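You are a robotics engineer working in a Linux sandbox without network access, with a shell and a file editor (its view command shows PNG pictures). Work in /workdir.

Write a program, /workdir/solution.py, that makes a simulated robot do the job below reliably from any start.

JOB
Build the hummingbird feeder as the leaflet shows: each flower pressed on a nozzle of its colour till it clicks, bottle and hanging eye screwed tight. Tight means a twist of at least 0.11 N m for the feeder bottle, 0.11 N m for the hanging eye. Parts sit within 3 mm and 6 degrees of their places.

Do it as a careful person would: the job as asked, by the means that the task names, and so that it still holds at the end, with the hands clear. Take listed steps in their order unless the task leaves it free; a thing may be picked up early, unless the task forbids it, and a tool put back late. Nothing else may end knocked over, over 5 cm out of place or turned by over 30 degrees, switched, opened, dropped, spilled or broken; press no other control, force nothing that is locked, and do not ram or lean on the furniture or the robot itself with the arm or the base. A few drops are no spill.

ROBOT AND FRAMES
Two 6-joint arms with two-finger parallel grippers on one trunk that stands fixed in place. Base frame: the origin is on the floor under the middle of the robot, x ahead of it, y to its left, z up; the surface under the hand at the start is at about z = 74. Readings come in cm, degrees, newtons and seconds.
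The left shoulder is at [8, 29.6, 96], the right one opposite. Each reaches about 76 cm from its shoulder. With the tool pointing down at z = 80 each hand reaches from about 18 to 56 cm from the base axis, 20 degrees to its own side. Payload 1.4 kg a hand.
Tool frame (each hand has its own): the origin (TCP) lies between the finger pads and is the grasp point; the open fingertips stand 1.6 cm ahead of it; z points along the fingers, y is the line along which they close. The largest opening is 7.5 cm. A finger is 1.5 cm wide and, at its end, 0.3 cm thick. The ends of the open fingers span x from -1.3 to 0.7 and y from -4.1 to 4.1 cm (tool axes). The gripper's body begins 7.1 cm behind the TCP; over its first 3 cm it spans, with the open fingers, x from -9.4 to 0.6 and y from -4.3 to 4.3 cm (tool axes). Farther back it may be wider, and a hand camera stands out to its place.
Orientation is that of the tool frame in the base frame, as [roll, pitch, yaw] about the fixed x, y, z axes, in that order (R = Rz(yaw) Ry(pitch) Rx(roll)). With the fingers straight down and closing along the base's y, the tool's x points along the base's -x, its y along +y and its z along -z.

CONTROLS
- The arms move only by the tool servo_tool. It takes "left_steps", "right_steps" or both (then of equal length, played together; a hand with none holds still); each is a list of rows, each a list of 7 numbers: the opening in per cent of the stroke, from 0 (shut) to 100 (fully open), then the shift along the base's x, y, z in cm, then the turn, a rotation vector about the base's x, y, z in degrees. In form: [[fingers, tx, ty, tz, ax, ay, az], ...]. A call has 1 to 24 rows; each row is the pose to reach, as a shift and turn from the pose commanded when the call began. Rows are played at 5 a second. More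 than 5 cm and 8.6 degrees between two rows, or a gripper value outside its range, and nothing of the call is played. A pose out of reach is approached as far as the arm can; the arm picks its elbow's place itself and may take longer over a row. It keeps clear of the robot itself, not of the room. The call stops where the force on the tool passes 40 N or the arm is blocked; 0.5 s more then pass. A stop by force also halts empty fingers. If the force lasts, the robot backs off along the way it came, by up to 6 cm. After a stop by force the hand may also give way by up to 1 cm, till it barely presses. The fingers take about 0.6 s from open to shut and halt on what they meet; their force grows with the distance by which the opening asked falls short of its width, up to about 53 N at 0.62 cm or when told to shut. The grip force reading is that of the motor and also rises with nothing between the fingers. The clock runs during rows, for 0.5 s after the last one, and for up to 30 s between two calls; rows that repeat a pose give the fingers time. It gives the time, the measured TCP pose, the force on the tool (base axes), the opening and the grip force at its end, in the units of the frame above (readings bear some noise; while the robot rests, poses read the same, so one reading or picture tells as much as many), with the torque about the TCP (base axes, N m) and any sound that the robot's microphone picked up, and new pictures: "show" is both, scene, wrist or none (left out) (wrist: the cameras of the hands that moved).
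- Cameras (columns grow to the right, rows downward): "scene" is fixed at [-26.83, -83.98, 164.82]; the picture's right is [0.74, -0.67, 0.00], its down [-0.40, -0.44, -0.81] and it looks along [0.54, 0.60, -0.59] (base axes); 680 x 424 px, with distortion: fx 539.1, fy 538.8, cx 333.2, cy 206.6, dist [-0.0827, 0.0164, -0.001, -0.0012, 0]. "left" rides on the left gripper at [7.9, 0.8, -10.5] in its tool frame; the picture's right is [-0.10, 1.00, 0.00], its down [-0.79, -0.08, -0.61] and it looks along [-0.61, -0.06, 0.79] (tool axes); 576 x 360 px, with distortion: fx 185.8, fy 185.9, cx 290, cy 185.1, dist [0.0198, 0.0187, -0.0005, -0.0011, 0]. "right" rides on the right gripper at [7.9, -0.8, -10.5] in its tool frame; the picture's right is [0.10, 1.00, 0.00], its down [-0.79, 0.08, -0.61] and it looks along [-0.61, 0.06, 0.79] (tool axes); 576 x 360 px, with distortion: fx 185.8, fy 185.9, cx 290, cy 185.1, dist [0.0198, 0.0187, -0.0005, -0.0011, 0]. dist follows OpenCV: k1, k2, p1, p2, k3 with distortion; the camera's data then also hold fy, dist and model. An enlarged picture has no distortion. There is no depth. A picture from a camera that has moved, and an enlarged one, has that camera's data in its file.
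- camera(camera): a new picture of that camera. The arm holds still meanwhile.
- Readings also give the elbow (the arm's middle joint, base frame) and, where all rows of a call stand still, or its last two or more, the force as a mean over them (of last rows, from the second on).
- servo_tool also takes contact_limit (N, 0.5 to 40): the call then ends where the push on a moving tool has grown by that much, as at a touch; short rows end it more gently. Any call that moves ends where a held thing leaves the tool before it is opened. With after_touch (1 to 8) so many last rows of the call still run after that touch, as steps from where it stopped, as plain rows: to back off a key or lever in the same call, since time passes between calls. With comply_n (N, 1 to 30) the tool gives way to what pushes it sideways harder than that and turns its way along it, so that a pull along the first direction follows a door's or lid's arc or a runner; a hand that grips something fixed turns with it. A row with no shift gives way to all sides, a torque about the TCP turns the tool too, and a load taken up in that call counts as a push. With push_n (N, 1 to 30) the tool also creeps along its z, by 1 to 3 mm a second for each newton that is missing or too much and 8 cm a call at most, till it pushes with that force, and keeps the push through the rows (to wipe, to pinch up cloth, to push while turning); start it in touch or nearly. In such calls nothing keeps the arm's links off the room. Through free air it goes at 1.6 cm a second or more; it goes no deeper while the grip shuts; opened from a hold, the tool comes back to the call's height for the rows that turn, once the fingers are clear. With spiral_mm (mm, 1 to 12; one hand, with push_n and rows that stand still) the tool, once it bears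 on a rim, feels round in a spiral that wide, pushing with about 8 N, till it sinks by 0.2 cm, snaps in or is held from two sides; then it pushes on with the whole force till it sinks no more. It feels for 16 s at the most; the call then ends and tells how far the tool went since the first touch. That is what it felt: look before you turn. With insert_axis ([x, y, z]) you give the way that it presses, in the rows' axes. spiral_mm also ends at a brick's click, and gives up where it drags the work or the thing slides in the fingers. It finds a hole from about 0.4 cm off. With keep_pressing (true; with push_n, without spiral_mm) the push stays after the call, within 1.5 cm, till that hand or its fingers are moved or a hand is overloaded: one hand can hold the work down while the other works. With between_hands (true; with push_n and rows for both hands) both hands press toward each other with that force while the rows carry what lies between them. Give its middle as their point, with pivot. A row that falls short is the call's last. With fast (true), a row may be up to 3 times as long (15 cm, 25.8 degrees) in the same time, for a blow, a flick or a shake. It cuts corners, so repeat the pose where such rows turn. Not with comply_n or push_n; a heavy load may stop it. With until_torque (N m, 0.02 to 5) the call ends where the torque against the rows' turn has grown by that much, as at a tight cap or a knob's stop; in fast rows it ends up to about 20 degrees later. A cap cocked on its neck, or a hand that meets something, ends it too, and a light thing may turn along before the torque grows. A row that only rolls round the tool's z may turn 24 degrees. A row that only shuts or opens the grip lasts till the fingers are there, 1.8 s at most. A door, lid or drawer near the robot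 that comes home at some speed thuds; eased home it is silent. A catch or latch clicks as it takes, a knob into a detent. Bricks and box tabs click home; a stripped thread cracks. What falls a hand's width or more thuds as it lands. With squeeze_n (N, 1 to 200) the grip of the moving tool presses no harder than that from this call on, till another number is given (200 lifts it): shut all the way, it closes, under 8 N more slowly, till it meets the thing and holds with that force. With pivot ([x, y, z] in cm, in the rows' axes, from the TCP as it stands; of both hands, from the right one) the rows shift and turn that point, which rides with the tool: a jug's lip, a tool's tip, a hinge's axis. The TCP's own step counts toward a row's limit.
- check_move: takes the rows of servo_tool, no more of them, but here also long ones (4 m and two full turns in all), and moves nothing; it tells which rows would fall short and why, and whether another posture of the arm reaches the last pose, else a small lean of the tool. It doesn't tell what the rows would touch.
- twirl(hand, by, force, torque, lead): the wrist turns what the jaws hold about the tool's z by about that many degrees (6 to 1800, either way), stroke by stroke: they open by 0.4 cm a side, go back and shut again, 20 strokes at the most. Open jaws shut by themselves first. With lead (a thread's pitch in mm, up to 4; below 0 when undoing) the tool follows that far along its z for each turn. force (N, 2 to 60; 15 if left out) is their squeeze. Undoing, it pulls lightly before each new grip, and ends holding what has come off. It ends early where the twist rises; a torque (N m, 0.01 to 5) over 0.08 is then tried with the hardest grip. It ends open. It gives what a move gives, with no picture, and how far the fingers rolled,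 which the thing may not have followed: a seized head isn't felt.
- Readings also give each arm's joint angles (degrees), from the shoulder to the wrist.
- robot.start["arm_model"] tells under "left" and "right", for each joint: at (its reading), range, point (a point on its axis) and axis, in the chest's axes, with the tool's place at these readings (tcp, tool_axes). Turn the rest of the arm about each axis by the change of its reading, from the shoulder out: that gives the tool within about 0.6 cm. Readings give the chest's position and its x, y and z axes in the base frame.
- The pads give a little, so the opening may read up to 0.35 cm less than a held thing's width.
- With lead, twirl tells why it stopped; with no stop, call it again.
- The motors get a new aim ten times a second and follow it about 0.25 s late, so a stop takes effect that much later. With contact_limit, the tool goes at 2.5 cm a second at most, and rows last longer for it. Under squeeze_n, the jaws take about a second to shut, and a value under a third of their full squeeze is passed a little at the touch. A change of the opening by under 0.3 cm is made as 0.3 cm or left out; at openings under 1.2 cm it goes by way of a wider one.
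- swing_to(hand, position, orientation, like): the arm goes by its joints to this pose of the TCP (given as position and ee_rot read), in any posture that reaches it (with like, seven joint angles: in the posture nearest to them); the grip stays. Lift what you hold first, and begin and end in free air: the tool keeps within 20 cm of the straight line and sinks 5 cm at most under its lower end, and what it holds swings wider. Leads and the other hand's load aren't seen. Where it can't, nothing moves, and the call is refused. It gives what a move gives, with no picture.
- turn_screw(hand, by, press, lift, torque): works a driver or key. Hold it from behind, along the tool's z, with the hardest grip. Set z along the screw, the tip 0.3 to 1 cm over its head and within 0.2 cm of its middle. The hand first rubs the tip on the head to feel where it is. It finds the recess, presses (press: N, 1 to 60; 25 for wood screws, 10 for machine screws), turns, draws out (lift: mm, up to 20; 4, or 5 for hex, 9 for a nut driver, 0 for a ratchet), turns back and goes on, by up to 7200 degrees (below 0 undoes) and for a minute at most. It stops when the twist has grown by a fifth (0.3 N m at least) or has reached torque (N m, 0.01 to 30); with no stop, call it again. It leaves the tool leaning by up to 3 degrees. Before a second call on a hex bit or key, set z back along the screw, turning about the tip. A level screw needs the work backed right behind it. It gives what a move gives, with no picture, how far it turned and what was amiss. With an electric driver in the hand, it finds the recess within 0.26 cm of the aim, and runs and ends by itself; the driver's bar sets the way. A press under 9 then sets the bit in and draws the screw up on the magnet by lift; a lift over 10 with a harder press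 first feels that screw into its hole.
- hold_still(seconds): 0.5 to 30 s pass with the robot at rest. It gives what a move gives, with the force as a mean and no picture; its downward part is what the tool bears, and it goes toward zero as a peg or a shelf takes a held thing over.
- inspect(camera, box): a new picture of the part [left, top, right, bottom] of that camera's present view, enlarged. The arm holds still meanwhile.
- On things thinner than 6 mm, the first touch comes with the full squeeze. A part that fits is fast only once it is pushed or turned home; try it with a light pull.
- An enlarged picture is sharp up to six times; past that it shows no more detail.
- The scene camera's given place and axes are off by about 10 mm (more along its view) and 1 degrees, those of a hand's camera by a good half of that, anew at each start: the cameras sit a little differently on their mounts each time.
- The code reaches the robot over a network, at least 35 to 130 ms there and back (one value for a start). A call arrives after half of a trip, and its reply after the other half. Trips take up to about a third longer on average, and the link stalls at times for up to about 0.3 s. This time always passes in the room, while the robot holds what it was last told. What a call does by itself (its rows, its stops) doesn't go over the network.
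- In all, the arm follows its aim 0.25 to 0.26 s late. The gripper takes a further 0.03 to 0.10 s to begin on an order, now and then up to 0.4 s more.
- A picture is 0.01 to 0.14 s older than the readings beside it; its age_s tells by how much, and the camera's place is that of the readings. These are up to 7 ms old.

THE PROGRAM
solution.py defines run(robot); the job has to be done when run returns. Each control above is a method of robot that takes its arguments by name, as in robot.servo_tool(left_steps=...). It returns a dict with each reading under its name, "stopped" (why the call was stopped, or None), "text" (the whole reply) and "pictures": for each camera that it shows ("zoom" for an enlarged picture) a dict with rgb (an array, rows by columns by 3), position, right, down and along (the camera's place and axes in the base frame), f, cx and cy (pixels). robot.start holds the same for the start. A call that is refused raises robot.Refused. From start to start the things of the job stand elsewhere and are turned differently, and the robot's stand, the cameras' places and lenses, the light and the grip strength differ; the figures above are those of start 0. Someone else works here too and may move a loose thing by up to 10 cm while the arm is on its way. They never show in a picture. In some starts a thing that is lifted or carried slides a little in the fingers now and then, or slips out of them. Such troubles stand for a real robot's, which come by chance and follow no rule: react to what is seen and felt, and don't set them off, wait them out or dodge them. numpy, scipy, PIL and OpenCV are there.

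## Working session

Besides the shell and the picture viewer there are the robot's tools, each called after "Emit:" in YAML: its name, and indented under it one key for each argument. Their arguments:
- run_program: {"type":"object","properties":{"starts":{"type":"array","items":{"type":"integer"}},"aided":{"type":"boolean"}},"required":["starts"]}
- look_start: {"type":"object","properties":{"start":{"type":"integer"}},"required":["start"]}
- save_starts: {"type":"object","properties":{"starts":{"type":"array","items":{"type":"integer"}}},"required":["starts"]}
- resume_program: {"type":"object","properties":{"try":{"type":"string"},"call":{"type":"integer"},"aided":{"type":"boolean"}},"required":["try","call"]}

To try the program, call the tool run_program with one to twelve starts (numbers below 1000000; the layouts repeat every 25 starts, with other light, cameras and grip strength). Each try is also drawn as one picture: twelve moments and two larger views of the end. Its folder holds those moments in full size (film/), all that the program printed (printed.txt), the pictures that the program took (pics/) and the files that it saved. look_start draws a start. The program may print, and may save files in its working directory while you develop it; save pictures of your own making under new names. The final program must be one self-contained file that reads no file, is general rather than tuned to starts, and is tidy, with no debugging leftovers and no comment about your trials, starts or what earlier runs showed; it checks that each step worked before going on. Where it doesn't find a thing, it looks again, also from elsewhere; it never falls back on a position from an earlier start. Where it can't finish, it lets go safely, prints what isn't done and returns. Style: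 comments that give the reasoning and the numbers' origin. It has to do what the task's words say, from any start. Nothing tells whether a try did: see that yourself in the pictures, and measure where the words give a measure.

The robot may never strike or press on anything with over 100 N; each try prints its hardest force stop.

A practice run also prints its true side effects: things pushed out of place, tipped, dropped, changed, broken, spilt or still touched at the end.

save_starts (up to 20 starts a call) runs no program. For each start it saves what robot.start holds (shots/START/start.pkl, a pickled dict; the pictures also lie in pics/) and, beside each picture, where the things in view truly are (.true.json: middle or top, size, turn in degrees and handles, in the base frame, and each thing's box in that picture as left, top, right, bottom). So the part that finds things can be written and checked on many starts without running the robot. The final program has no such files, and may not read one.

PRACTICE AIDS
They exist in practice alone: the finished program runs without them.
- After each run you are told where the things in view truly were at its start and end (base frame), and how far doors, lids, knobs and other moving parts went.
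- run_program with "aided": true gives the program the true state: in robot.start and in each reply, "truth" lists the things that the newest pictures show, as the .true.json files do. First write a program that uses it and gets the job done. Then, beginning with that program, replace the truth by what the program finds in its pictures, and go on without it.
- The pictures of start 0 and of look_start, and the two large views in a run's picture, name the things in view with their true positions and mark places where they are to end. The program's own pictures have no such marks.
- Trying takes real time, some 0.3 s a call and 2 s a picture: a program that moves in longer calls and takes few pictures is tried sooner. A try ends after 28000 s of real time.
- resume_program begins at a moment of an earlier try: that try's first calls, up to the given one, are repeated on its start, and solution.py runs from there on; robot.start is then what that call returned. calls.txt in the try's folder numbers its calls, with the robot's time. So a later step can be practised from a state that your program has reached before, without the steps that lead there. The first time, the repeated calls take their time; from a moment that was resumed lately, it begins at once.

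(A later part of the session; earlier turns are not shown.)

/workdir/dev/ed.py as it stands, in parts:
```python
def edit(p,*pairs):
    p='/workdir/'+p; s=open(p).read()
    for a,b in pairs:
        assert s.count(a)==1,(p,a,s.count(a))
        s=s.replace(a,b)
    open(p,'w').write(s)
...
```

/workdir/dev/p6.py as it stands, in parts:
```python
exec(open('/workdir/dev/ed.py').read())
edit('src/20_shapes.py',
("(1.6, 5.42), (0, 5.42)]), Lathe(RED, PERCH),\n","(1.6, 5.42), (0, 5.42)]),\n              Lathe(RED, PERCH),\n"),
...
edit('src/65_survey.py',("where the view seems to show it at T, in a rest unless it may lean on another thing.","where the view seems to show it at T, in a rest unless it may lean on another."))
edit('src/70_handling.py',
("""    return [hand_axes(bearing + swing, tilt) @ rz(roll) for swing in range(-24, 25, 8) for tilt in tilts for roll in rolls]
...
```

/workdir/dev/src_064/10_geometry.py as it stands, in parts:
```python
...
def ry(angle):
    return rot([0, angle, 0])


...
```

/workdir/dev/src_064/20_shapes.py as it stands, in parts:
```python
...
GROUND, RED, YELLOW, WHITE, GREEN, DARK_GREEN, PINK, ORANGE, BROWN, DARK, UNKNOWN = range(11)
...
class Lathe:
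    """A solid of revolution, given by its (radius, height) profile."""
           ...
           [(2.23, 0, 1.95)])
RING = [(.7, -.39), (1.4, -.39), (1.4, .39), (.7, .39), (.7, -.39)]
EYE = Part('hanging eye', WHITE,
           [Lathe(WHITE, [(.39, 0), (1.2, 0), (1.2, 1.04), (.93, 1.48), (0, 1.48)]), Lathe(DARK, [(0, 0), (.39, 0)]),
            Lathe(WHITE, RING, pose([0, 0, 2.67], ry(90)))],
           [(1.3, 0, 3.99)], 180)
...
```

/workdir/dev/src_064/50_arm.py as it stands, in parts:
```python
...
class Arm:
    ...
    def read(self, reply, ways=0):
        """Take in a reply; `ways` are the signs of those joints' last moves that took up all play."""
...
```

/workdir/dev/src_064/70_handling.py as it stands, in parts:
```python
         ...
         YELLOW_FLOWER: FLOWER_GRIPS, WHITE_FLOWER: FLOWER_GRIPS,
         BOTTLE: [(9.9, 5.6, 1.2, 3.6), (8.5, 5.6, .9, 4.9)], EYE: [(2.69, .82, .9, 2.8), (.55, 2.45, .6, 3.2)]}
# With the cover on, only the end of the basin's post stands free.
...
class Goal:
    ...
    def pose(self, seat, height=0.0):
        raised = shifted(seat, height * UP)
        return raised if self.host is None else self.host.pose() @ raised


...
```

```bash
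cd /workdir; cat src/50_arm.py; for r in 062 063; do grep -h "chk" runs/${r}_*/log.txt | cut -c1-170; done | head -70
```

```text
# -------------------------------------------------------------------- arms

FULL_GAP = 7.5
EMPTY_GAP = 0.35  # half of the thinnest place that is gripped, the eye's ring
# N m per radian, from the force readings against the joints' lag behind their commands.
JOINT_STIFFNESS = np.array([80, 80, 80, 10, 10, 10])
# What may be wrong in an arm's readings, as (usual value, deviation): the joints' zeros, the
# seat of its foot, the seat of the gripper, sag under its own weight, and a rest that changes
# with the posture. Together they make the 2 to 6 degrees that the readings are said to be off.
ARM_ERRORS = np.array([(0, 2.2)] * 6
                      + [(0, .8), (0, .8), (0, .6), (-.4, 1), (-1.3, 1), (0, 1)]
                      + [(.1, .15), (0, .15), (-.35, .15), (0, .5), (-.3, .5), (0, .5)]
                      + [(.3, .4), (.3, .4), (.5, .6), (.4, .5)]
                      + [(0, .1)] * 3 + [(0, .25)] * 3)
# The play in the gears, as the hand's camera shows it: yaw and shoulder trail their readings by this much.
BACKLASH = np.array([.15, .055, 0, 0, 0, 0])
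# How far friction usually holds each joint behind its command, from the readings of free moves.
SLACK = np.array([.3, .85, .42, .38, .28, .35])
# The soft arm swings on after a sudden halt, so the last row of a fine move is split in these shares.
EASING = (.55, .82, .95)
# With the elbow straighter than this, a brisk move leaves the arm swinging by centimetres that the
# readings do not show. So there the elbow goes only so many degrees a row, and every move is eased.
STRETCHED, ELBOW_PACE = 55, 1.2


class Arm:
    """One arm: where its tool truly is, and moves that allow for the joints' friction.

    A joint comes to rest behind its command by its `slack`, in the `way` it last moved, so that
    much is added to every command. Rows are relative to the last command, which cannot be read
    and is lost at a stop; so each move through free air corrects both `command` and `slack`.
    """

    def __init__(self, robot, beliefs, side):
        self.robot, self.beliefs, self.side = robot, beliefs, side
        self.own = beliefs.add(ARM_ERRORS[:, 1], ARM_ERRORS[:, 0])
        self.foot = pose(arm_foot(side) - 6 * UP)
        self.way, self.lag = np.zeros(6), Beliefs()
        self.command_error, self.slack_error = self.lag.add([.4] * 3 + [.8] * 3), self.lag.add([.22] * 6)
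        self.opening, self.held, self.width = FULL_GAP, None, 0.0
        self.home = False  # whether the held part is, or may be, fast on the feeder
        self.refuge = None  # the place in free air from which the tool has gone straight into close quarters
        self.command = self.aim = self.q = self.joints_read(robot.start)
        self.gap, self.twist = robot.start[side + '_finger_gap'], 0.0
        mount = inverse(forward(side, self.q)) @ picture_pose(robot.start['pictures'][side])
        self.camera = Camera(beliefs, side, self, mount, 0.5, 0.6)

    def joints_read(self, reply):
        turn = Rotation.from_euler('xyz', reply[self.side + '_ee_rot'], degrees=True).as_matrix()
        return joints_for(self.side, pose(reply[self.side + '_position'], turn))

    def read(self, reply, ways=0):
        """Take in a reply; `ways` are the signs of those joints' last moves that took up all play."""
        q = self.joints_read(reply)
        q = np.clip(np.where(ways, q - ways, self.q), q - BACKLASH, q + BACKLASH)
        moved = length(q - self.q)
        keep = np.exp(-moved / 30) * (0.85 if moved > 0.2 else 1)
        self.beliefs.fade(self.own[22:], keep, (1 - keep ** 2) * np.diag(ARM_ERRORS[22:, 1] ** 2))
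        # The last centimetre or two of reach that the readings show may not be there in truth.
        stretch = 0.06 * (min(q[2], STRETCHED) - min(self.q[2], STRETCHED)) * rz(q[0])[:, 0]
        self.beliefs.fade(self.own[22:25], 1, np.outer(stretch, stretch))
        # Sag and friction change with the load on the joints.
        keep = np.exp(-moved / 60)
        self.lag.fade(self.slack_error, keep, (1 - keep ** 2) * 0.22 ** 2 * np.eye(6))
        self.lag.fade(self.command_error, 1, (0.0015 * moved + 0.025) ** 2 * np.eye(6))
        self.q, self.gap, self.twist = q, reply[self.side + '_finger_gap'], reply[self.side + '_torque'][2]
        self.home = self.home or 'snap' in (reply.get('heard') or '')

    @property
    def slack(self):
        return np.clip(SLACK + self.lag.x[self.slack_error], 0.05, 1.6)

    def numbers(self):
        return self.own

    def pose(self, x=None, q=None):
        """The true pose of the tool at the joint readings q."""
        errors, q = (self.beliefs.x if x is None else x)[self.own], self.q if q is None else q
        places, tool = skeleton(self.side, q)
        levers = (apply(tool, [-4, 0, -9.5]) - places) @ rz(q[0]) / 30
        q = q + errors[:6] + np.r_[0, errors[18:22] * [*levers[:3, 0], -levers[3, 1]], 0]
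        T = self.foot @ pose(errors[6:9], rot(errors[9:12])) @ inverse(self.foot) @ forward(self.side, q)
        return nudged(T @ pose(errors[12:15], rot(errors[15:18])), errors[22:])

    @property
    def place(self):
        return self.pose()[:3, 3]

    def joints(self, T, rounds=2, most_lean=10):
        """The joint readings at which the tool truly has the pose T.

        High up or far out, wrist or elbow come to their ends; a steep tool then leans out a little, to keep its place.
        """
        q = joints_for(self.side, T)
        for _ in range(rounds):
            q = joints_for(self.side, T @ inverse(self.pose(q=q)) @ forward(self.side, q))
        for _ in range(most_lean):
            if q[3] > highest(q)[3] - 2 or (q[2] < JOINT_LOW[2] and T[2, 2] < -0.7):
                T = nudged(T, np.r_[0, 0, 0, -rz(q[0])[:, 1]])
                q = joints_for(self.side, T @ inverse(self.pose(q=q)) @ forward(self.side, q))
        return q

    def bearing(self, point):
        return heading(point[:2] - self.foot[:2, 3])

    def distance(self, point):
        return length(point[..., :2] - self.foot[:2, 3])

    def bodies(self, with_links):
        solids = [(finger_solids(self.gap) + [PALM], self.pose())]
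        if with_links:
            T = self.pose()
            chain = [self.foot[:3, 3] - 3 * UP, *skeleton(self.side, self.q)[0], apply(T, [-4.4, 0, -10])]
            links = [rod(a, b, 4.5) for a, b in zip(chain, chain[1:])]
            solids.append((links + [rod(apply(T, [0, 0, -12]), apply(T, CAMERA_PLACE), 1.8)], np.eye(4)))
        return solids

    def send(self, poses, ways=0, **options):
        """Play commanded poses as rows, in as many calls as it takes."""
        for first in range(0, len(poses), 24):
            start, batch = forward(self.side, self.command), poses[first:first + 24]
            rows = [[100 * self.opening / FULL_GAP, *change_between(start, T).tolist()] for T in batch]
            try:
                reply = self.robot.servo_tool(**{self.side + '_steps': rows}, **options)
            except self.robot.Refused as refusal:
                self.aim = self.q
                raise Trouble(f'a move of the {self.side} hand was refused: {refusal}') from refusal
            self.read(reply, ways)
            self.command = joints_for(self.side, batch[-1])
            if reply['stopped'] or 'out of reach' in reply['text']:
                self.lag.fade(self.command_error, 1, np.eye(6))
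            if reply['stopped']:
                self.command, self.aim, self.way = self.q, self.q, np.zeros(6)
                # Whatever stopped the arm may also hold it further off its readings than usual.
                self.beliefs.fade(self.own[22:], 1, np.diag(5 * ARM_ERRORS[22:, 1]) ** 2)
            if self.held is not None and (self.gap < EMPTY_GAP or 'left the tool' in (reply['stopped'] or '')):
                self.miss_load()
            if reply['stopped']:
                raise Trouble(f'the {self.side} hand was stopped: {reply["stopped"]}')

    def miss_load(self):
        """The held thing has slipped out. It may still stand between the fingers, so they leave straight upwards."""
        thing, self.held, self.aim = self.held, None, self.q
        thing.lose()
        self.opening = min(FULL_GAP, self.width + 1.2)
        rise = TABLE_Z + thing.part.height + 2.5 - self.place[2]
        if rise > 0:
            self.refuge = self.place + rise * UP
        raise Trouble(f'the {thing.name} has left the {self.side} hand')

    def follow(self, path, pace=3.5, push=None, eased=False, fast=False):
        """Go through the joint angles in `path`, at most `pace` cm and 7 degrees a row.

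        `push` is the force in N with which the tool shall bear down meanwhile; it is 0 for a
        move that may end in a touch and None for one through free air.
        """
        poses, command, run = [forward(self.side, self.command)], self.command, np.zeros(6)
        for q in path:
            way = np.where(np.abs(q - self.aim) > 0.1, np.sign(q - self.aim), self.way)
            run = run * (way == self.way) + np.abs(q - self.aim)
            aim = np.clip(q + way * self.slack + self.strain(q, push), JOINT_LOW - 3, JOINT_HIGH - 0.4)
            poses += self.rows_between(command, aim, pace, 20 if fast else 7)
            command, self.aim, self.way = aim, q, way
        ways, eased = self.way * (run > 0.5), eased or self.aim[2] < STRETCHED
        end = [nudged(poses[-2], share * change_between(*poses[-2:])) for share in EASING if eased] + [poses[-1]] * 2
        self.send(poses[1:-1] + end, ways, **({'fast': True} if fast else {}))
        if push is None:
            self.aim = self.q
            self.learn_lag(ways)

    def learn_lag(self, ways):
        """Correct the command and the slack of the joints that moved by where the tool has come to rest."""
        here, command = forward(self.side, self.q), forward(self.side, self.command)
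        J = slopes(lambda q: change_between(here, forward(self.side, q)), self.q)
        effect = np.c_[np.eye(6), -J * ways]
        # Even the same move ends 1 mm and 0.15 degrees a joint apart; a joint at rest is anywhere in its slack.
        noise = np.diag([.1] * 3 + [.05] * 3) ** 2 + (J * np.where(ways, .15, 1.5 * self.slack) ** 2) @ J.T
        surprise = change_between(command, forward(self.side, self.q + ways * self.slack))
        # Friction alone keeps the tool within about a cm of where it is expected.
        if length(surprise[:3]) > 1.5 + 2.5 * np.sqrt(self.lag.P[:3, :3].diagonal().max()):
            self.lag.fade(self.command_error, 1, 0.5 * np.eye(6))
            raise Blocked(f'the {self.side} hand was held back by {length(surprise[:3]):.1f} cm')
        self.lag.weigh(effect, surprise, noise)
        self.command = joints_for(self.side, nudged(command, self.lag.x[self.command_error]))
        self.lag.x[self.command_error] = 0

    def strain(self, q, push):
        """How far each joint's command must lead for a force straight down at the TCP."""
        if not push:
            return 0
        levers = slopes(lambda q: forward(self.side, q)[2, 3], q) * np.degrees(0.01)
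        return np.degrees(-push * levers / JOINT_STIFFNESS)

    def rows_between(self, a, b, pace, turn):
        if (a[2] - STRETCHED) * (b[2] - STRETCHED) < -1:
            border = a + (b - a) * (STRETCHED - a[2]) / (b[2] - a[2])
            return self.rows_between(a, border, pace, turn) + self.rows_between(border, b, pace, turn)
        count = 1 + int(abs(b[2] - a[2]) / ELBOW_PACE) * (a[2] + b[2] < 2 * STRETCHED)
        while True:
            poses = [forward(self.side, q) for q in np.linspace(a, b, count + 1)]
            steps = np.array([change_between(A, B) for A, B in zip(poses, poses[1:])])
            excess = max(length(steps[:, :3]).max() / pace, length(steps[:, 3:]).max() / turn)
            if excess <= 1:
                return poses[1:]
            count = int(count * excess) + 1

    def line(self, T):
        """Joint readings along the straight way to T."""
        start = self.pose(q=self.aim)
        change = change_between(start, T)
        count = int(1 + max(length(change[:3]) / 2, length(change[3:]) / 10))
        return [self.joints(nudged(start, change * (k + 1) / count)) for k in range(count)]

    def slide(self, T, pace=1.0, push=None, eased=False):
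        self.follow(self.line(T), pace, push, eased)

    def settle(self, T, onward, tolerance=0.12):
        """Come to T with every joint's slack taken up in the way it must move next, along `onward`."""
        for _ in range(4):
            q = self.joints(T)
            way = np.where(self.joints(shifted(T, onward)) >= q, 1, -1)
            self.follow([q - 0.7 * way, q], 1.5, eased=True)
            miss = self.place - T[:3, 3]
            if length(np.cross(miss, unit(onward))) < tolerance and length(miss) < 2.5 * tolerance:
                break

    def descend(self, T, pace=1.0):
        """Go straight to T, where the tool may touch something; what it falls short by is asked for once more."""
        way = unit(T[:3, 3] - self.place)
        self.slide(T, pace, 0, eased=True)
        short = (T[:3, 3] - self.place) @ way
        if short > 0.25:
            self.slide(shifted(T, way * min(short, 0.6)), pace, 0, eased=True)

    def relax(self):
        """Stop pressing on whatever the tool touches."""
        self.follow([self.q], push=0)

    def withdraw(self):
        self.slide(pose(self.refuge, self.pose()[:3, :3]), 1.5)
        self.refuge = None

    def grip(self, opening, **options):
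        self.opening = float(np.clip(opening, 0, FULL_GAP))
        self.send([forward(self.side, self.command)] * 3, **options)
  [339] chk bottle off[-0.09  0.1  -0.19] hand[30.32 -7.8  89.51] err[-0.07  0.01 -0.27] tilt0
  [342] chk bottle off[-0.01  0.05 -0.14] hand[30.34 -7.71 90.47] err[-0.01  0.1  -0.12] tilt0
  [542] chk hanging eye off[-0.11  0.04 -0.24] hand[30.59 -8.62 95.75] err[-0.12 -0.03 -0.24] tilt0
  [546] chk hanging eye off[ 0.04 -0.1  -0.06] hand[31.44 -7.79 95.89] err[0.22 0.15 0.03] tilt2
  [402] chk bottle off[-0.04  0.04 -0.17] hand[29.7  -8.38 89.56] err[-0.03  0.05 -0.15] tilt0
  [405] chk bottle off[-0.01 -0.   -0.09] hand[29.82 -8.14 90.39] err[ 0.2   0.08 -0.08] tilt1
  [591] chk hanging eye off[-0.1   0.09 -0.04] hand[28.1 -8.5 95.3] err[-0.16  0.17  0.06] tilt1
  [596] chk hanging eye off[ 0.04  0.18 -0.04] hand[29.28 -8.79 95.29] err[-0.15  0.21 -0.05] tilt3
  [378] chk bottle off[ 0.   -0.14  0.01] hand[30.25 -8.14 89.69] err[ 0.16  0.09 -0.07] tilt1
  [381] chk bottle off[-0.03  0.   -0.02] hand[30.06 -8.06 90.46] err[-0.11  0.24 -0.  ] tilt1
  [564] chk hanging eye off[-0.04 -0.04 -0.21] hand[30.04 -9.77 95.79] err[-0.03  0.22 -0.32] tilt5
  [567] chk hanging eye off[ 0.04  0.05 -0.15] hand[30.92 -9.61 95.83] err[-0.07  0.2  -0.06] tilt3
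  [361] chk bottle off[-0.01  0.02 -0.01] hand[29.87 -7.85 89.45] err[-0.    0.03  0.01] tilt0
  [364] chk bottle off[0.01 0.04 0.02] hand[29.89 -7.75 90.3 ] err[0.02 0.06 0.04] tilt0
  [533] chk hanging eye off[-0.02 -0.09 -0.18] hand[30.29 -8.97 95.37] err[-0.04 -0.01 -0.18] tilt0
  [537] chk hanging eye off[-0.01  0.1  -0.16] hand[29.92 -8.3  95.42] err[-0.09  0.43 -0.16] tilt1
  [354] chk bottle off[-0.03  0.04 -0.2 ] hand[29.97 -6.08 89.52] err[-0.07 -0.01 -0.28] tilt1
  [357] chk bottle off[-0.04  0.01 -0.22] hand[30.05 -5.89 90.53] err[-0.05 -0.04 -0.3 ] tilt1
  [532] chk hanging eye off[-0.03  0.02 -0.21] hand[29.71 -6.28 95.88] err[-0.17  0.16 -0.21] tilt0
  [536] chk hanging eye off[-0.05  0.05 -0.1 ] hand[30.52 -5.7  95.99] err[ 0.14  0.71 -0.01] tilt2
  [378] chk bottle off[ 0.02  0.11 -0.14] hand[30.07 -6.05 89.33] err[-0.11  0.2  -0.22] tilt1
  [381] chk bottle off[-0.03 -0.03 -0.11] hand[30.09 -5.99 90.18] err[-0.2   0.05 -0.19] tilt1
  [554] chk hanging eye off[-0.1   0.11 -0.2 ] hand[28.53 -5.05 95.87] err[-0.1   0.11 -0.2 ] tilt0
  [558] chk hanging eye off[-0.05  0.   -0.15] hand[29.26 -3.89 95.92] err[ 0.41 -0.06 -0.05] tilt2
  [346] chk bottle off[ 0.01  0.09 -0.23] hand[30.27 -7.88 89.31] err[-0.01  0.29 -0.21] tilt1
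  [349] chk bottle off[-0.04  0.11 -0.3 ] hand[30.5  -7.68 90.27] err[ 0.05  0.25 -0.39] tilt1
  [538] chk hanging eye off[-0.04 -0.03 -0.14] hand[29.29 -8.38 96.09] err[-0.07  0.08 -0.14] tilt0
  [541] chk hanging eye off[ 0.04  0.01 -0.07] hand[30.   -7.85 96.15] err[ 0.04  0.15 -0.07] tilt1
  [382] chk bottle off[-0.03  0.08 -0.06] hand[30.19 -8.28 89.45] err[ 0.02  0.15 -0.14] tilt1
  [385] chk bottle off[-0.01 -0.02 -0.07] hand[30.34 -8.05 90.29] err[ 0.19  0.06 -0.05] tilt1
  [558] chk hanging eye off[ 0.09 -0.07 -0.24] hand[32.01 -9.71 95.61] err[-0.01  0.15 -0.24] tilt0
  [562] chk hanging eye off[ 0.05 -0.04 -0.08] hand[ 31.16 -10.33  95.76] err[-0.79  0.21 -0.09] tilt2
  [456] chk bottle off[ 0.   -0.02 -0.16] hand[30.03 -7.91 89.35] err[ 0.02 -0.01 -0.14] tilt0
  [459] chk bottle off[ 0.02 -0.11 -0.11] hand[29.9  -7.8  89.87] err[-0.37 -0.02 -0.09] tilt2
  [670] chk hanging eye off[-0.07  0.09 -0.09] hand[ 29.18 -11.15  95.3 ] err[-0.11  0.21 -0.09] tilt0
  [674] chk hanging eye off[ 0.05  0.16 -0.09] hand[ 28.21 -10.84  95.33] err[ 0.08  0.33 -0.09] tilt1
  [389] chk bottle off[-0.05 -0.02 -0.18] hand[30.23 -8.34 89.44] err[-0.05 -0.08 -0.16] tilt1
  [392] chk bottle off[-0.04  0.01 -0.23] hand[30.33 -8.14 90.44] err[ 0.06 -0.09 -0.21] tilt1
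  [555] chk hanging eye off[-0.11  0.01 -0.19] hand[30.57 -8.25 95.89] err[-0.33  0.12 -0.19] tilt0
  [558] chk hanging eye off[ 0.07 -0.05 -0.2 ] hand[29.78 -8.59 95.88] err[-0.14  0.21 -0.1 ] tilt1
  [334] chk bottle off[-0.16 -0.02 -0.19] hand[29.74 -5.97 89.46] err[-0.26 -0.02 -0.17] tilt0
  [337] chk bottle off[ 0.03  0.   -0.14] hand[29.48 -5.81 89.96] err[ 0.02 -0.04 -0.12] tilt2
  [544] chk hanging eye off[-0.08 -0.   -0.22] hand[28.38 -7.19 95.6 ] err[ 0.02  0.52 -0.35] tilt10
  [548] chk hanging eye off[ 0.18  0.03 -0.14] hand[29.64 -8.01 95.68] err[ 0.44  0.76 -0.27] tilt9
  [612] chk hanging eye off[-0.06 -0.09 -0.23] hand[29.17 -7.31 95.75] err[-0.09  0.09 -0.23] tilt0
  [616] chk hanging eye off[ 0.09  0.11 -0.11] hand[30.25 -7.26 95.87] err[ 0.24  0.38 -0.01] tilt2
  [422] chk bottle off[-0.11 -0.13 -0.14] hand[30.48 -8.39 89.18] err[-0.2  -0.22 -0.22] tilt0
  [425] chk bottle off[ 0.04 -0.   -0.  ] hand[30.15 -8.15 89.68] err[0.04 0.2  0.01] tilt2
  [615] chk hanging eye off[-0.1  -0.01 -0.2 ] hand[28.97 -9.18 95.3 ] err[-0.1  -0.13 -0.2 ] tilt0
  [619] chk hanging eye off[ 0.07  0.08 -0.11] hand[29.69 -9.7  95.41] err[ 0.08 -0.21 -0.12] tilt1
```

```bash
cd /workdir; python3 - <<'E'
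exec(open('/workdir/dev/ed.py').read())
edit('src/20_shapes.py',
("RING = [(.7, -.39), (1.4, -.39), (1.4, .39), (.7, .39), (.7, -.39)]","RING = [(.69, -.385), (1.38, -.385), (1.38, .385), (.69, .385), (.69, -.385)]"),
("[Lathe(WHITE, [(.39, 0), (1.2, 0), (1.2, 1.04), (.93, 1.48), (0, 1.48)]), Lathe(DARK, [(0, 0), (.39, 0)]),\n            Lathe(WHITE, RING, pose([0, 0, 2.67], ry(90)))],",
 "[Lathe(WHITE, [(.39, 0), (1.185, 0), (1.185, 1.03), (.92, 1.46), (0, 1.46)]),\n            Lathe(DARK, [(0, 0), (.39, 0)]), Lathe(WHITE, RING, pose([0, 0, 2.635], ry(90)))],"))
edit('src/70_handling.py',("EYE: [(2.69, .82, .9, 2.8)","EYE: [(2.66, .82, .9, 2.8)"))
E
dev/mk f1.py; grep -n "stroke" -A14 dev/harness.py dev/h2.py | head -60; cat dev/f1.py; cat dev/sum
```

```text
dev/h2.py:61:    trace(Assembly,'stroke',lambda s,tap,r,arm,thing,host,t:f'left{t.left} easy{np.median(t.easy):.2f} {t.easy[-2:]} hard{t.hard} z{arm.place[2]:.2f}')
dev/h2.py-62-def whole(robot,resume=None,stop=None,hook=None):
dev/h2.py-63-    tap=Tap(robot); install(tap); instrument()
dev/h2.py-64-    if resume: job,left=load_job(resume,tap)
dev/h2.py-65-    else: job=Assembly(tap); left=len(job.steps())
dev/h2.py-66-    if resume and not hasattr(job,'strip'): job.strip=(-35,40); job.nozzles_told=True
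dev/h2.py-67-    if not hasattr(job,'threads'): job.threads={p:Thread(p) for p in THREADS}
dev/h2.py-68-    if hook: hook(job,tap)
dev/h2.py-69-    steps=job.steps()[-left:]
dev/h2.py-70-    while steps:
dev/h2.py-71-        name=steps[0][0]; print('STEP',name,'call',tap.n,'clock',tap.clock)
dev/h2.py-72-        if not job.attempt(*steps[0]): break
dev/h2.py-73-        steps.pop(0); save_job(job,tap,name,len(steps)); print('DONE',name,'call',tap.n)
dev/h2.py-74-        if name.startswith('find') and tap.truth: compare(job,tap)
dev/h2.py-75-        if name==stop: break
def experiment(robot): whole(robot)
#!/bin/bash
for d in /workdir/runs/$1_*; do f=$d/log.txt
echo "== $(basename $d) snaps $(grep -c "'heard': 'snap" $f) other-sounds[$(grep -o "'heard': '[a-z ,]*'" $f | grep -v "'snap'" | sort | uniq -c | tr -s ' \n' ' ')] twist $(grep -o "twist [0-9.-]*" $f | cut -d' ' -f2 | tr '\n' ' ') False $(grep -c "False off" $f) turned $(grep -c "cover turned" $f) $(grep -x "risen\|seated" $f) draws $(grep -c "\] draw " $f) pinch $(grep -c "\] pinch " $f)"
grep -n "^[a-z 0-9]*: " $f | cut -c1-160; grep "servo_tool [^N]" $f | grep -v "^stat" | cut -c1-160
done
```

Emit:
run_program:
  starts: [611,613,547,615,550,552,553,554,556,558,559,564]
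  aided: true

```text
start 611: the program ran to its end; ended at 1168 s after 722 calls; force stops 0; side effects: none; picture: runs/066_start611/film.png
truly, at the start (base frame, cm): feeder basin middle [38.1, -2.0, 76.7], turned 98.0 degrees; feeder cover middle [59.1, -5.6, 74.9], turned -139.0 degrees; rain hood middle [69.1, -41.7, 75.7], turned 175.0 degrees; ant cup middle [51.8, -40.9, 75.0], turned -108.0 degrees; yellow feeder flower middle [48.9, 29.3, 75.0], turned 145.0 degrees; white feeder flower middle [37.8, 34.1, 75.0], turned -48.0 degrees; yellow feeder flower middle [61.3, 18.7, 75.0], turned 61.0 degrees; white feeder flower middle [58.1, 25.1, 75.0], turned -35.0 degrees; yellow feeder flower middle [41.6, 18.7, 75.0], turned -102.0 degrees; white feeder flower middle [60.3, 9.6, 75.0], turned 97.0 degrees; feeder bottle middle [48.7, -25.6, 76.8], turned 10.0 degrees; hanging eye middle [42.7, -16.6, 74.9], turned -151.0 degrees; table football ball middle [55.3, -53.2, 76.3], turned 115.0 degrees; small wooden dish middle [55.8, -53.3, 75.4], turned -54.0 degrees
truly, at the end (base frame, cm): feeder basin middle [30.6, -8.0, 76.7], turned 49.0 degrees; feeder cover middle [30.5, -8.0, 77.5], turned -49.0 degrees; rain hood middle [30.6, -7.9, 90.5], turned -141.0 degrees; ant cup middle [30.6, -7.9, 93.2], turned -38.0 degrees; yellow feeder flower middle [33.8, -11.7, 78.0], turned 121.0 degrees; white feeder flower middle [35.3, -7.0, 78.0], turned 147.0 degrees; yellow feeder flower middle [25.7, -8.9, 78.0], turned -70.0 degrees; white feeder flower middle [27.3, -4.3, 78.0], turned 87.0 degrees; yellow feeder flower middle [32.1, -3.3, 78.0], turned -175.0 degrees; white feeder flower middle [29.0, -12.6, 78.0], turned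 2.0 degrees; feeder bottle middle [30.6, -8.0, 86.7], turned 39.0 degrees; hanging eye middle [30.6, -8.0, 96.2], turned -165.0 degrees
END left: [] calls 722 clock 1167.8
stat {'route': [65.0, 8.0], 'servo_tool': [492.0, 2038.0], 'inspect': [145.0, 126.0], 'fit': [1007.0, 82.0], 'camera': [85.0, 77.0]} real 2375

start 613: the program ran to its end; ended at 1138 s after 687 calls; force stops 0; side effects: none; picture: runs/066_start613/film.png
truly, at the start (base frame, cm): feeder basin middle [44.9, -8.9, 76.7], turned -8.0 degrees; feeder cover middle [36.0, 17.2, 74.9], turned -67.0 degrees; rain hood middle [57.4, -30.5, 75.7], turned -12.0 degrees; ant cup middle [39.9, -45.0, 75.0], turned -122.0 degrees; yellow feeder flower middle [46.8, 30.2, 75.0], turned 168.0 degrees; white feeder flower middle [66.2, 22.3, 75.0], turned -131.0 degrees; yellow feeder flower middle [58.3, 18.7, 75.0], turned 16.0 degrees; white feeder flower middle [52.4, 14.9, 75.0], turned 173.0 degrees; yellow feeder flower middle [50.7, 20.3, 75.0], turned -26.0 degrees; white feeder flower middle [48.2, 43.0, 75.0], turned -179.0 degrees; feeder bottle middle [63.1, 2.1, 76.8], turned 69.0 degrees; hanging eye middle [43.0, -23.7, 74.9], turned -165.0 degrees; table football ball middle [50.2, -51.5, 76.3], turned 90.0 degrees; small wooden dish middle [50.5, -51.8, 75.4], turned -79.0 degrees
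truly, at the end (base frame, cm): feeder basin middle [29.6, -9.3, 76.7], turned -18.0 degrees; feeder cover middle [29.7, -9.2, 77.5], turned -110.0 degrees; rain hood middle [29.7, -9.2, 90.5], turned 5.0 degrees; ant cup middle [29.7, -9.2, 93.2], turned -85.0 degrees; yellow feeder flower middle [34.5, -8.4, 78.0], turned 42.0 degrees; white feeder flower middle [24.9, -10.1, 78.0], turned 125.0 degrees; yellow feeder flower middle [26.5, -5.5, 78.0], turned 86.0 degrees; white feeder flower middle [32.8, -13.0, 78.0], turned 92.0 degrees; yellow feeder flower middle [28.0, -13.9, 78.0], turned -103.0 degrees; white feeder flower middle [31.3, -4.6, 78.0], turned 93.0 degrees; feeder bottle middle [29.6, -9.3, 86.7], turned -165.0 degrees; hanging eye middle [29.6, -9.3, 96.2], turned 165.0 degrees
END left: [] calls 687 clock 1137.4
stat {'route': [65.0, 8.0], 'servo_tool': [463.0, 2178.0], 'inspect': [143.0, 127.0], 'fit': [997.0, 70.0], 'camera': [81.0, 77.0]} real 2505

start 547: the program ran to its end; ended at 1187 s after 683 calls; force stops 0; side effects: none; picture: runs/066_start547/film.png
truly, at the start (base frame, cm): feeder basin middle [43.8, -6.9, 76.7], turned -92.0 degrees; feeder cover middle [35.0, 17.5, 74.9], turned 68.0 degrees; rain hood middle [64.9, -6.0, 75.7], turned 34.0 degrees; ant cup middle [25.2, -19.4, 75.0], turned -23.0 degrees; yellow feeder flower middle [59.3, 45.5, 75.0], turned 54.0 degrees; white feeder flower middle [45.5, 35.1, 75.0], turned 59.0 degrees; yellow feeder flower middle [47.0, 23.1, 75.0], turned -86.0 degrees; white feeder flower middle [50.1, 46.2, 75.0], turned 32.0 degrees; yellow feeder flower middle [67.2, 30.0, 75.0], turned -43.0 degrees; white feeder flower middle [39.9, 43.4, 75.0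], turned 168.0 degrees; feeder bottle middle [66.2, 12.9, 76.8], turned -120.0 degrees; hanging eye middle [67.2, -18.9, 74.9], turned 24.0 degrees; table football ball middle [47.0, -40.7, 76.3], turned 63.0 degrees
truly, at the end (base frame, cm): feeder basin middle [32.5, -7.1, 76.7], turned -123.0 degrees; feeder cover middle [32.5, -7.1, 77.5], turned -9.0 degrees; rain hood middle [32.5, -7.1, 90.5], turned 31.0 degrees; ant cup middle [32.5, -7.1, 93.2], turned -7.0 degrees; yellow feeder flower middle [29.4, -10.9, 78.0], turned -71.0 degrees; white feeder flower middle [27.6, -6.3, 78.0], turned -109.0 degrees; yellow feeder flower middle [30.7, -2.5, 78.0], turned -175.0 degrees; white feeder flower middle [34.2, -11.7, 78.0], turned -101.0 degrees; yellow feeder flower middle [37.3, -7.9, 78.0], turned -86.0 degrees; white feeder flower middle [35.5, -3.3, 78.0], turned 42.0 degrees; feeder bottle middle [32.5, -7.1, 86.7], turned -146.0 degrees; hanging eye middle [32.5, -7.1, 96.2], turned 140.0 degrees
END left: [] calls 683 clock 1186.4
stat {'route': [60.0, 5.0], 'servo_tool': [465.0, 2184.0], 'inspect': [139.0, 151.0], 'fit': [1208.0, 111.0], 'camera': [79.0, 83.0]} real 2575

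start 615: the program ran to its end; ended at 1165 s after 705 calls; force stops 0; side effects: none; picture: runs/066_start615/film.png
truly, at the start (base frame, cm): feeder basin middle [47.7, -26.2, 76.7], turned 87.0 degrees; feeder cover middle [29.0, -15.9, 74.9], turned -7.0 degrees; rain hood middle [48.2, -44.9, 75.7], turned -176.0 degrees; ant cup middle [35.5, -59.9, 75.0], turned -125.0 degrees; yellow feeder flower middle [49.1, 12.2, 75.0], turned 157.0 degrees; white feeder flower middle [55.0, 15.9, 75.0], turned 133.0 degrees; yellow feeder flower middle [33.5, 11.3, 75.0], turned 45.0 degrees; white feeder flower middle [70.0, 10.2, 75.0], turned -136.0 degrees; yellow feeder flower middle [48.7, -1.7, 75.0], turned -173.0 degrees; white feeder flower middle [54.6, -13.4, 75.0], turned -113.0 degrees; feeder bottle middle [30.9, -40.4, 76.8], turned 3.0 degrees; hanging eye middle [67.6, -45.2, 74.9], turned -61.0 degrees; table football ball middle [52.0, -59.6, 76.3], turned 43.0 degrees
truly, at the end (base frame, cm): feeder basin middle [29.0, -7.2, 76.7], turned 66.0 degrees; feeder cover middle [28.9, -7.2, 77.5], turned -46.0 degrees; rain hood middle [28.9, -7.2, 90.5], turned 128.0 degrees; ant cup middle [28.9, -7.2, 93.2], turned -63.0 degrees; yellow feeder flower middle [24.1, -8.4, 78.0], turned 57.0 degrees; white feeder flower middle [33.6, -6.0, 78.0], turned -107.0 degrees; yellow feeder flower middle [30.2, -2.5, 78.0], turned -48.0 degrees; white feeder flower middle [25.5, -3.6, 78.0], turned 126.0 degrees; yellow feeder flower middle [32.3, -10.7, 78.0], turned 15.0 degrees; white feeder flower middle [27.5, -11.9, 78.0], turned -102.0 degrees; feeder bottle middle [29.0, -7.2, 86.7], turned 35.0 degrees; hanging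 eye middle [29.0, -7.2, 96.2], turned 22.0 degrees
END left: [] calls 705 clock 1164.3
stat {'route': [67.0, 9.0], 'servo_tool': [479.0, 2220.0], 'inspect': [143.0, 124.0], 'fit': [1068.0, 76.0], 'camera': [83.0, 79.0]} real 2559

start 550: the program ran to its end; ended at 1038 s after 664 calls; force stops 1, the hardest at 40 N; side effects: none; picture: runs/066_start550/film.png
truly, at the start (base frame, cm): feeder basin middle [38.7, 4.9, 76.7], turned 156.0 degrees; feeder cover middle [63.3, 15.6, 74.9], turned -13.0 degrees; rain hood middle [45.3, -20.0, 75.7], turned -130.0 degrees; ant cup middle [36.1, -39.9, 75.0], turned -93.0 degrees; yellow feeder flower middle [45.0, 56.8, 75.0], turned -57.0 degrees; white feeder flower middle [45.2, 45.6, 75.0], turned -168.0 degrees; yellow feeder flower middle [38.6, 47.5, 75.0], turned 39.0 degrees; white feeder flower middle [44.3, 38.8, 75.0], turned -29.0 degrees; yellow feeder flower middle [58.6, 44.0, 75.0], turned 159.0 degrees; white feeder flower middle [76.9, 33.6, 75.0], turned -88.0 degrees; feeder bottle middle [64.3, -22.4, 76.8], turned 136.0 degrees; hanging eye middle [59.1, -10.8, 74.9], turned -77.0 degrees
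truly, at the end (base frame, cm): feeder basin middle [31.6, -9.8, 76.7], turned 97.0 degrees; feeder cover middle [31.5, -9.9, 77.5], turned -88.0 degrees; rain hood middle [31.6, -9.8, 90.5], turned -165.0 degrees; ant cup middle [31.6, -9.8, 93.2], turned -49.0 degrees; yellow feeder flower middle [31.7, -14.8, 78.0], turned 168.0 degrees; white feeder flower middle [35.9, -12.2, 78.0], turned 113.0 degrees; yellow feeder flower middle [35.7, -7.3, 78.0], turned -122.0 degrees; white feeder flower middle [31.4, -5.0, 78.0], turned -102.0 degrees; yellow feeder flower middle [27.2, -7.6, 78.0], turned -25.0 degrees; white feeder flower middle [27.4, -12.5, 78.0], turned 146.0 degrees; feeder bottle middle [31.6, -9.8, 86.7], turned -78.0 degrees; hanging eye middle [31.6, -9.8, 96.2], turned -176.0 degrees
END left: [] calls 664 clock 1037.5
stat {'route': [58.0, 6.0], 'servo_tool': [450.0, 1890.0], 'inspect': [137.0, 123.0], 'fit': [1105.0, 88.0], 'camera': [77.0, 77.0]} real 2226

start 552: the program ran to its end; ended at 1438 s after 867 calls; force stops 0; side effects: none; picture: runs/066_start552/film.png
truly, at the start (base frame, cm): feeder basin middle [43.0, -6.8, 76.7], turned 4.0 degrees; feeder cover middle [41.7, 10.9, 74.9], turned 177.0 degrees; rain hood middle [74.2, -31.1, 75.7], turned 179.0 degrees; ant cup middle [38.2, -21.2, 75.0], turned -99.0 degrees; yellow feeder flower middle [50.8, 22.6, 75.0], turned 18.0 degrees; white feeder flower middle [68.2, 5.8, 75.0], turned -26.0 degrees; yellow feeder flower middle [54.4, 28.5, 75.0], turned -79.0 degrees; white feeder flower middle [73.0, 27.0, 75.0], turned 163.0 degrees; yellow feeder flower middle [75.5, 4.5, 75.0], turned -94.0 degrees; white feeder flower middle [42.0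, 30.0, 75.0], turned -72.0 degrees; feeder bottle middle [55.7, -24.4, 76.8], turned -29.0 degrees; hanging eye middle [58.9, -5.2, 74.9], turned 68.0 degrees; table football ball middle [55.7, -38.2, 76.3], turned 45.0 degrees; small wooden dish middle [55.7, -38.7, 75.4], turned -124.0 degrees
truly, at the end (base frame, cm): feeder basin middle [31.4, -9.2, 76.7], turned -30.0 degrees; feeder cover middle [31.4, -9.3, 77.5], turned 139.0 degrees; rain hood middle [31.4, -9.3, 90.5], turned -161.0 degrees; ant cup middle [31.5, -9.3, 93.2], turned -100.0 degrees; yellow feeder flower middle [36.0, -7.7, 78.0], turned -104.0 degrees; white feeder flower middle [35.1, -12.5, 78.0], turned -15.0 degrees; yellow feeder flower middle [30.4, -14.1, 78.0], turned -176.0 degrees; white feeder flower middle [26.7, -10.9, 78.0], turned 60.0 degrees; yellow feeder flower middle [27.7, -6.1, 78.0], turned -158.0 degrees; feeder bottle middle [31.4, -9.2, 86.7], turned -126.0 degrees; hanging eye middle [31.4, -9.2, 96.2], turned -14.0 degrees
END left: [] calls 867 clock 1437.5
stat {'route': [77.0, 9.0], 'servo_tool': [589.0, 2640.0], 'inspect': [179.0, 170.0], 'fit': [1093.0, 75.0], 'camera': [99.0, 103.0]} real 3048

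start 553: the program ran to its end; ended at 1116 s after 679 calls; force stops 0; side effects: none; picture: runs/066_start553/film.png
truly, at the start (base frame, cm): feeder basin middle [61.8, -6.8, 76.7], turned 103.0 degrees; feeder cover middle [25.2, 13.7, 74.9], turned 97.0 degrees; rain hood middle [58.2, -29.1, 75.7], turned 145.0 degrees; ant cup middle [45.5, -15.5, 75.0], turned -95.0 degrees; yellow feeder flower middle [55.3, 17.5, 75.0], turned 125.0 degrees; white feeder flower middle [49.1, 18.7, 75.0], turned 147.0 degrees; yellow feeder flower middle [35.0, 26.9, 75.0], turned 122.0 degrees; white feeder flower middle [48.7, 29.5, 75.0], turned 0.0 degrees; yellow feeder flower middle [62.1, 24.2, 75.0], turned -54.0 degrees; white feeder flower middle [63.5, 31.5, 75.0], turned -48.0 degrees; feeder bottle middle [39.1, 1.2, 76.8], turned 7.0 degrees; hanging eye middle [43.4, -23.2, 74.9], turned 13.0 degrees
truly, at the end (base frame, cm): feeder basin middle [31.0, -9.2, 76.7], turned 97.0 degrees; feeder cover middle [30.9, -9.2, 77.5], turned 107.0 degrees; rain hood middle [31.0, -9.2, 90.5], turned -137.0 degrees; ant cup middle [31.0, -9.3, 93.2], turned -97.0 degrees; yellow feeder flower middle [35.7, -10.3, 78.0], turned -154.0 degrees; white feeder flower middle [26.2, -8.1, 78.0], turned 28.0 degrees; yellow feeder flower middle [29.5, -4.5, 78.0], turned 47.0 degrees; white feeder flower middle [34.3, -5.6, 78.0], turned -106.0 degrees; yellow feeder flower middle [27.5, -12.8, 78.0], turned -136.0 degrees; white feeder flower middle [32.3, -13.9, 78.0], turned -28.0 degrees; feeder bottle middle [31.0, -9.2, 86.7], turned -83.0 degrees; hanging eye middle [31.0, -9.2, 96.2], turned 97.0 degrees
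END left: [] calls 679 clock 1116.0
stat {'route': [61.0, 9.0], 'servo_tool': [463.0, 2052.0], 'inspect': [137.0, 126.0], 'fit': [1035.0, 81.0], 'camera': [79.0, 77.0]} real 2388

start 554: the program ran to its end; ended at 1081 s after 666 calls; force stops 0; side effects: none; picture: runs/066_start554/film.png
truly, at the start (base frame, cm): feeder basin middle [51.1, -4.9, 76.7], turned -92.0 degrees; feeder cover middle [45.2, 17.5, 74.9], turned -79.0 degrees; rain hood middle [53.6, -23.8, 75.7], turned 177.0 degrees; ant cup middle [30.3, -45.2, 75.0], turned 130.0 degrees; yellow feeder flower middle [38.7, 4.5, 75.0], turned 105.0 degrees; white feeder flower middle [54.0, 43.7, 75.0], turned -56.0 degrees; yellow feeder flower middle [68.9, 37.1, 75.0], turned 170.0 degrees; white feeder flower middle [63.4, 7.7, 75.0], turned -9.0 degrees; yellow feeder flower middle [56.6, 26.1, 75.0], turned -1.0 degrees; white feeder flower middle [62.2, 13.0, 75.0], turned 3.0 degrees; feeder bottle middle [30.0, -3.3, 76.8], turned -94.0 degrees; hanging eye middle [44.1, -45.9, 74.9], turned 167.0 degrees
truly, at the end (base frame, cm): feeder basin middle [31.6, -6.4, 76.7], turned 124.0 degrees; feeder cover middle [31.5, -6.4, 77.5], turned 170.0 degrees; rain hood middle [31.6, -6.4, 90.5], turned -167.0 degrees; ant cup middle [31.6, -6.4, 93.2], turned 115.0 degrees; yellow feeder flower middle [34.7, -2.6, 78.0], turned 38.0 degrees; white feeder flower middle [36.4, -7.2, 78.0], turned -18.0 degrees; yellow feeder flower middle [26.7, -5.5, 78.0], turned 22.0 degrees; white feeder flower middle [28.4, -10.1, 78.0], turned -93.0 degrees; yellow feeder flower middle [33.2, -11.0, 78.0], turned -105.0 degrees; white feeder flower middle [29.9, -1.8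, 78.0], turned -75.0 degrees; feeder bottle middle [31.6, -6.4, 86.7], turned 100.0 degrees; hanging eye middle [31.6, -6.4, 96.2], turned 104.0 degrees
END left: [] calls 666 clock 1080.9
stat {'route': [63.0, 7.0], 'servo_tool': [451.0, 2091.0], 'inspect': [137.0, 124.0], 'fit': [964.0, 71.0], 'camera': [78.0, 72.0]} real 2410

start 556: the program ran to its end; ended at 1054 s after 651 calls; force stops 0; side effects: none; picture: runs/066_start556/film.png
truly, at the start (base frame, cm): feeder basin middle [44.9, -8.2, 76.7], turned 62.0 degrees; feeder cover middle [60.9, 18.3, 74.9], turned 101.0 degrees; rain hood middle [61.2, -33.7, 75.7], turned -153.0 degrees; ant cup middle [48.8, -40.1, 75.0], turned 78.0 degrees; yellow feeder flower middle [66.7, 30.2, 75.0], turned 81.0 degrees; white feeder flower middle [49.4, 31.7, 75.0], turned 103.0 degrees; yellow feeder flower middle [49.4, 15.8, 75.0], turned 14.0 degrees; white feeder flower middle [30.6, 37.4, 75.0], turned 125.0 degrees; yellow feeder flower middle [47.4, 24.7, 75.0], turned 106.0 degrees; white feeder flower middle [56.4, 47.7, 75.0], turned -52.0 degrees; feeder bottle middle [39.8, -38.9, 76.8], turned -16.0 degrees; hanging eye middle [45.1, -23.8, 74.9], turned 4.0 degrees
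truly, at the end (base frame, cm): feeder basin middle [31.5, -7.5, 76.7], turned 22.0 degrees; feeder cover middle [31.4, -7.4, 77.5], turned 10.0 degrees; rain hood middle [31.4, -7.5, 90.5], turned -116.0 degrees; ant cup middle [31.5, -7.5, 93.2], turned 61.0 degrees; yellow feeder flower middle [28.3, -3.7, 78.0], turned 0.0 degrees; white feeder flower middle [34.6, -11.2, 78.0], turned 90.0 degrees; yellow feeder flower middle [29.8, -12.0, 78.0], turned -74.0 degrees; white feeder flower middle [33.1, -2.8, 78.0], turned -31.0 degrees; yellow feeder flower middle [36.3, -6.6, 78.0], turned -42.0 degrees; white feeder flower middle [26.6, -8.3, 78.0], turned 156.0 degrees; feeder bottle middle [31.5, -7.5, 86.7], turned 20.0 degrees; hanging eye middle [31.5, -7.5, 96.2], turned 115.0 degrees
END left: [] calls 651 clock 1053.2
stat {'route': [61.0, 6.0], 'servo_tool': [423.0, 2048.0], 'inspect': [147.0, 141.0], 'fit': [1199.0, 92.0], 'camera': [81.0, 78.0]} real 2413

start 558: the program ran to its end; ended at 1088 s after 663 calls; force stops 0; side effects: none; picture: runs/066_start558/film.png
truly, at the start (base frame, cm): feeder basin middle [60.8, -3.9, 76.7], turned -176.0 degrees; feeder cover middle [54.4, 16.6, 74.9], turned 69.0 degrees; rain hood middle [58.7, -23.7, 75.7], turned -90.0 degrees; ant cup middle [29.8, -33.6, 75.0], turned 44.0 degrees; yellow feeder flower middle [68.9, 8.9, 75.0], turned -8.0 degrees; white feeder flower middle [32.4, 31.2, 75.0], turned 135.0 degrees; yellow feeder flower middle [23.6, 31.1, 75.0], turned 162.0 degrees; white feeder flower middle [48.1, 47.3, 75.0], turned -146.0 degrees; yellow feeder flower middle [41.8, 5.3, 75.0], turned 110.0 degrees; white feeder flower middle [52.1, 38.1, 75.0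], turned 31.0 degrees; feeder bottle middle [41.9, -7.1, 76.8], turned -52.0 degrees; hanging eye middle [39.6, -45.7, 74.9], turned -89.0 degrees; table football ball middle [50.7, -43.8, 76.3], turned 100.0 degrees; small wooden dish middle [51.1, -44.0, 75.4], turned -68.0 degrees
truly, at the end (base frame, cm): feeder basin middle [31.6, -8.8, 76.7], turned 139.0 degrees; feeder cover middle [31.6, -8.7, 77.5], turned 73.0 degrees; rain hood middle [31.5, -8.8, 90.5], turned -63.0 degrees; ant cup middle [31.6, -8.8, 93.2], turned -22.0 degrees; yellow feeder flower middle [26.8, -9.8, 78.0], turned -141.0 degrees; white feeder flower middle [36.3, -7.6, 78.0], turned 3.0 degrees; yellow feeder flower middle [33.0, -4.0, 78.0], turned -26.0 degrees; white feeder flower middle [28.2, -5.1, 78.0], turned -3.0 degrees; yellow feeder flower middle [34.9, -12.3, 78.0], turned 64.0 degrees; white feeder flower middle [30.2, -13.4, 78.0], turned -98.0 degrees; feeder bottle middle [31.6, -8.8, 86.7], turned -35.0 degrees; hanging eye middle [31.6, -8.8, 96.2], turned 175.0 degrees
END left: [] calls 663 clock 1087.5
stat {'route': [60.0, 6.0], 'servo_tool': [445.0, 2126.0], 'inspect': [139.0, 133.0], 'fit': [1014.0, 81.0], 'camera': [79.0, 79.0]} real 2469

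start 559: the program ran to its end; ended at 1171 s after 693 calls; force stops 0; side effects: none; picture: runs/066_start559/film.png
truly, at the start (base frame, cm): feeder basin middle [47.9, -17.1, 76.7], turned -90.0 degrees; feeder cover middle [37.9, 2.7, 74.9], turned -100.0 degrees; rain hood middle [61.1, -41.5, 75.7], turned -99.0 degrees; ant cup middle [32.1, -23.2, 75.0], turned -47.0 degrees; yellow feeder flower middle [43.5, 21.8, 75.0], turned -154.0 degrees; white feeder flower middle [41.2, 32.3, 75.0], turned -60.0 degrees; yellow feeder flower middle [53.2, 7.2, 75.0], turned -143.0 degrees; white feeder flower middle [65.8, 10.7, 75.0], turned -33.0 degrees; yellow feeder flower middle [64.2, -6.6, 75.0], turned 110.0 degrees; white feeder flower middle [59.7, 24.6, 75.0], turned 33.0 degrees; feeder bottle middle [44.2, -30.4, 76.8], turned 50.0 degrees; hanging eye middle [35.2, -45.2, 74.9], turned -10.0 degrees; folded yellow t-shirt middle [42.5, 77.5, 77.1], turned -89.0 degrees; table football ball middle [44.5, -46.5, 76.3], turned 80.0 degrees
truly, at the end (base frame, cm): feeder basin middle [30.9, -7.6, 76.7], turned -91.0 degrees; feeder cover middle [30.9, -7.6, 77.5], turned -120.0 degrees; rain hood middle [30.9, -7.5, 90.5], turned -64.0 degrees; ant cup middle [30.9, -7.5, 93.2], turned -28.0 degrees; yellow feeder flower middle [28.5, -3.4, 78.0], turned 121.0 degrees; white feeder flower middle [33.4, -3.4, 78.0], turned -165.0 degrees; yellow feeder flower middle [35.8, -7.6, 78.0], turned -36.0 degrees; white feeder flower middle [26.0, -7.6, 78.0], turned -84.0 degrees; yellow feeder flower middle [28.5, -11.9, 78.0], turned 52.0 degrees; white feeder flower middle [33.4, -11.8, 78.0], turned -62.0 degrees;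 feeder bottle middle [30.9, -7.6, 86.7], turned -168.0 degrees; hanging eye middle [30.9, -7.6, 96.2], turned 99.0 degrees
END left: [] calls 693 clock 1170.4
stat {'route': [66.0, 7.0], 'servo_tool': [471.0, 2201.0], 'inspect': [140.0, 133.0], 'fit': [977.0, 69.0], 'camera': [82.0, 81.0]} real 2533

start 564: the program ran to its end; ended at 1142 s after 682 calls; force stops 0; side effects: none; picture: runs/066_start564/film.png
truly, at the start (base frame, cm): feeder basin middle [43.4, -3.4, 76.7], turned 84.0 degrees; feeder cover middle [45.1, 38.6, 74.9], turned 167.0 degrees; rain hood middle [63.7, -19.4, 75.7], turned 8.0 degrees; ant cup middle [42.5, -34.5, 75.0], turned -129.0 degrees; yellow feeder flower middle [27.1, 15.2, 75.0], turned -46.0 degrees; white feeder flower middle [73.0, 18.5, 75.0], turned -28.0 degrees; yellow feeder flower middle [53.3, 11.4, 75.0], turned -115.0 degrees; white feeder flower middle [61.2, 39.7, 75.0], turned 158.0 degrees; yellow feeder flower middle [45.4, 23.7, 75.0], turned -167.0 degrees; white feeder flower middle [58.0, 3.1, 75.0], turned -150.0 degrees; feeder bottle middle [44.6, -19.5, 76.8], turned -171.0 degrees; hanging eye middle [35.9, -51.2, 74.9], turned 137.0 degrees
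truly, at the end (base frame, cm): feeder basin middle [32.7, -9.7, 76.7], turned -51.0 degrees; feeder cover middle [32.7, -9.7, 77.5], turned 16.0 degrees; rain hood middle [32.7, -9.6, 90.5], turned 4.0 degrees; ant cup middle [32.7, -9.6, 93.2], turned -121.0 degrees; yellow feeder flower middle [37.4, -8.4, 78.0], turned -128.0 degrees; white feeder flower middle [33.9, -4.9, 78.0], turned 141.0 degrees; yellow feeder flower middle [29.2, -6.3, 78.0], turned 71.0 degrees; white feeder flower middle [28.0, -11.0, 78.0], turned 15.0 degrees; yellow feeder flower middle [31.5, -14.5, 78.0], turned 136.0 degrees; white feeder flower middle [36.2, -13.1, 78.0], turned 169.0 degrees; feeder bottle middle [32.7, -9.7, 86.7], turned 59.0 degrees; hanging eye middle [32.7, -9.7, 96.2], turned 83.0 degrees
END left: [] calls 682 clock 1141.4
stat {'route': [61.0, 6.0], 'servo_tool': [453.0, 2124.0], 'inspect': [145.0, 145.0], 'fit': [1026.0, 70.0], 'camera': [84.0, 89.0]} real 2479
```

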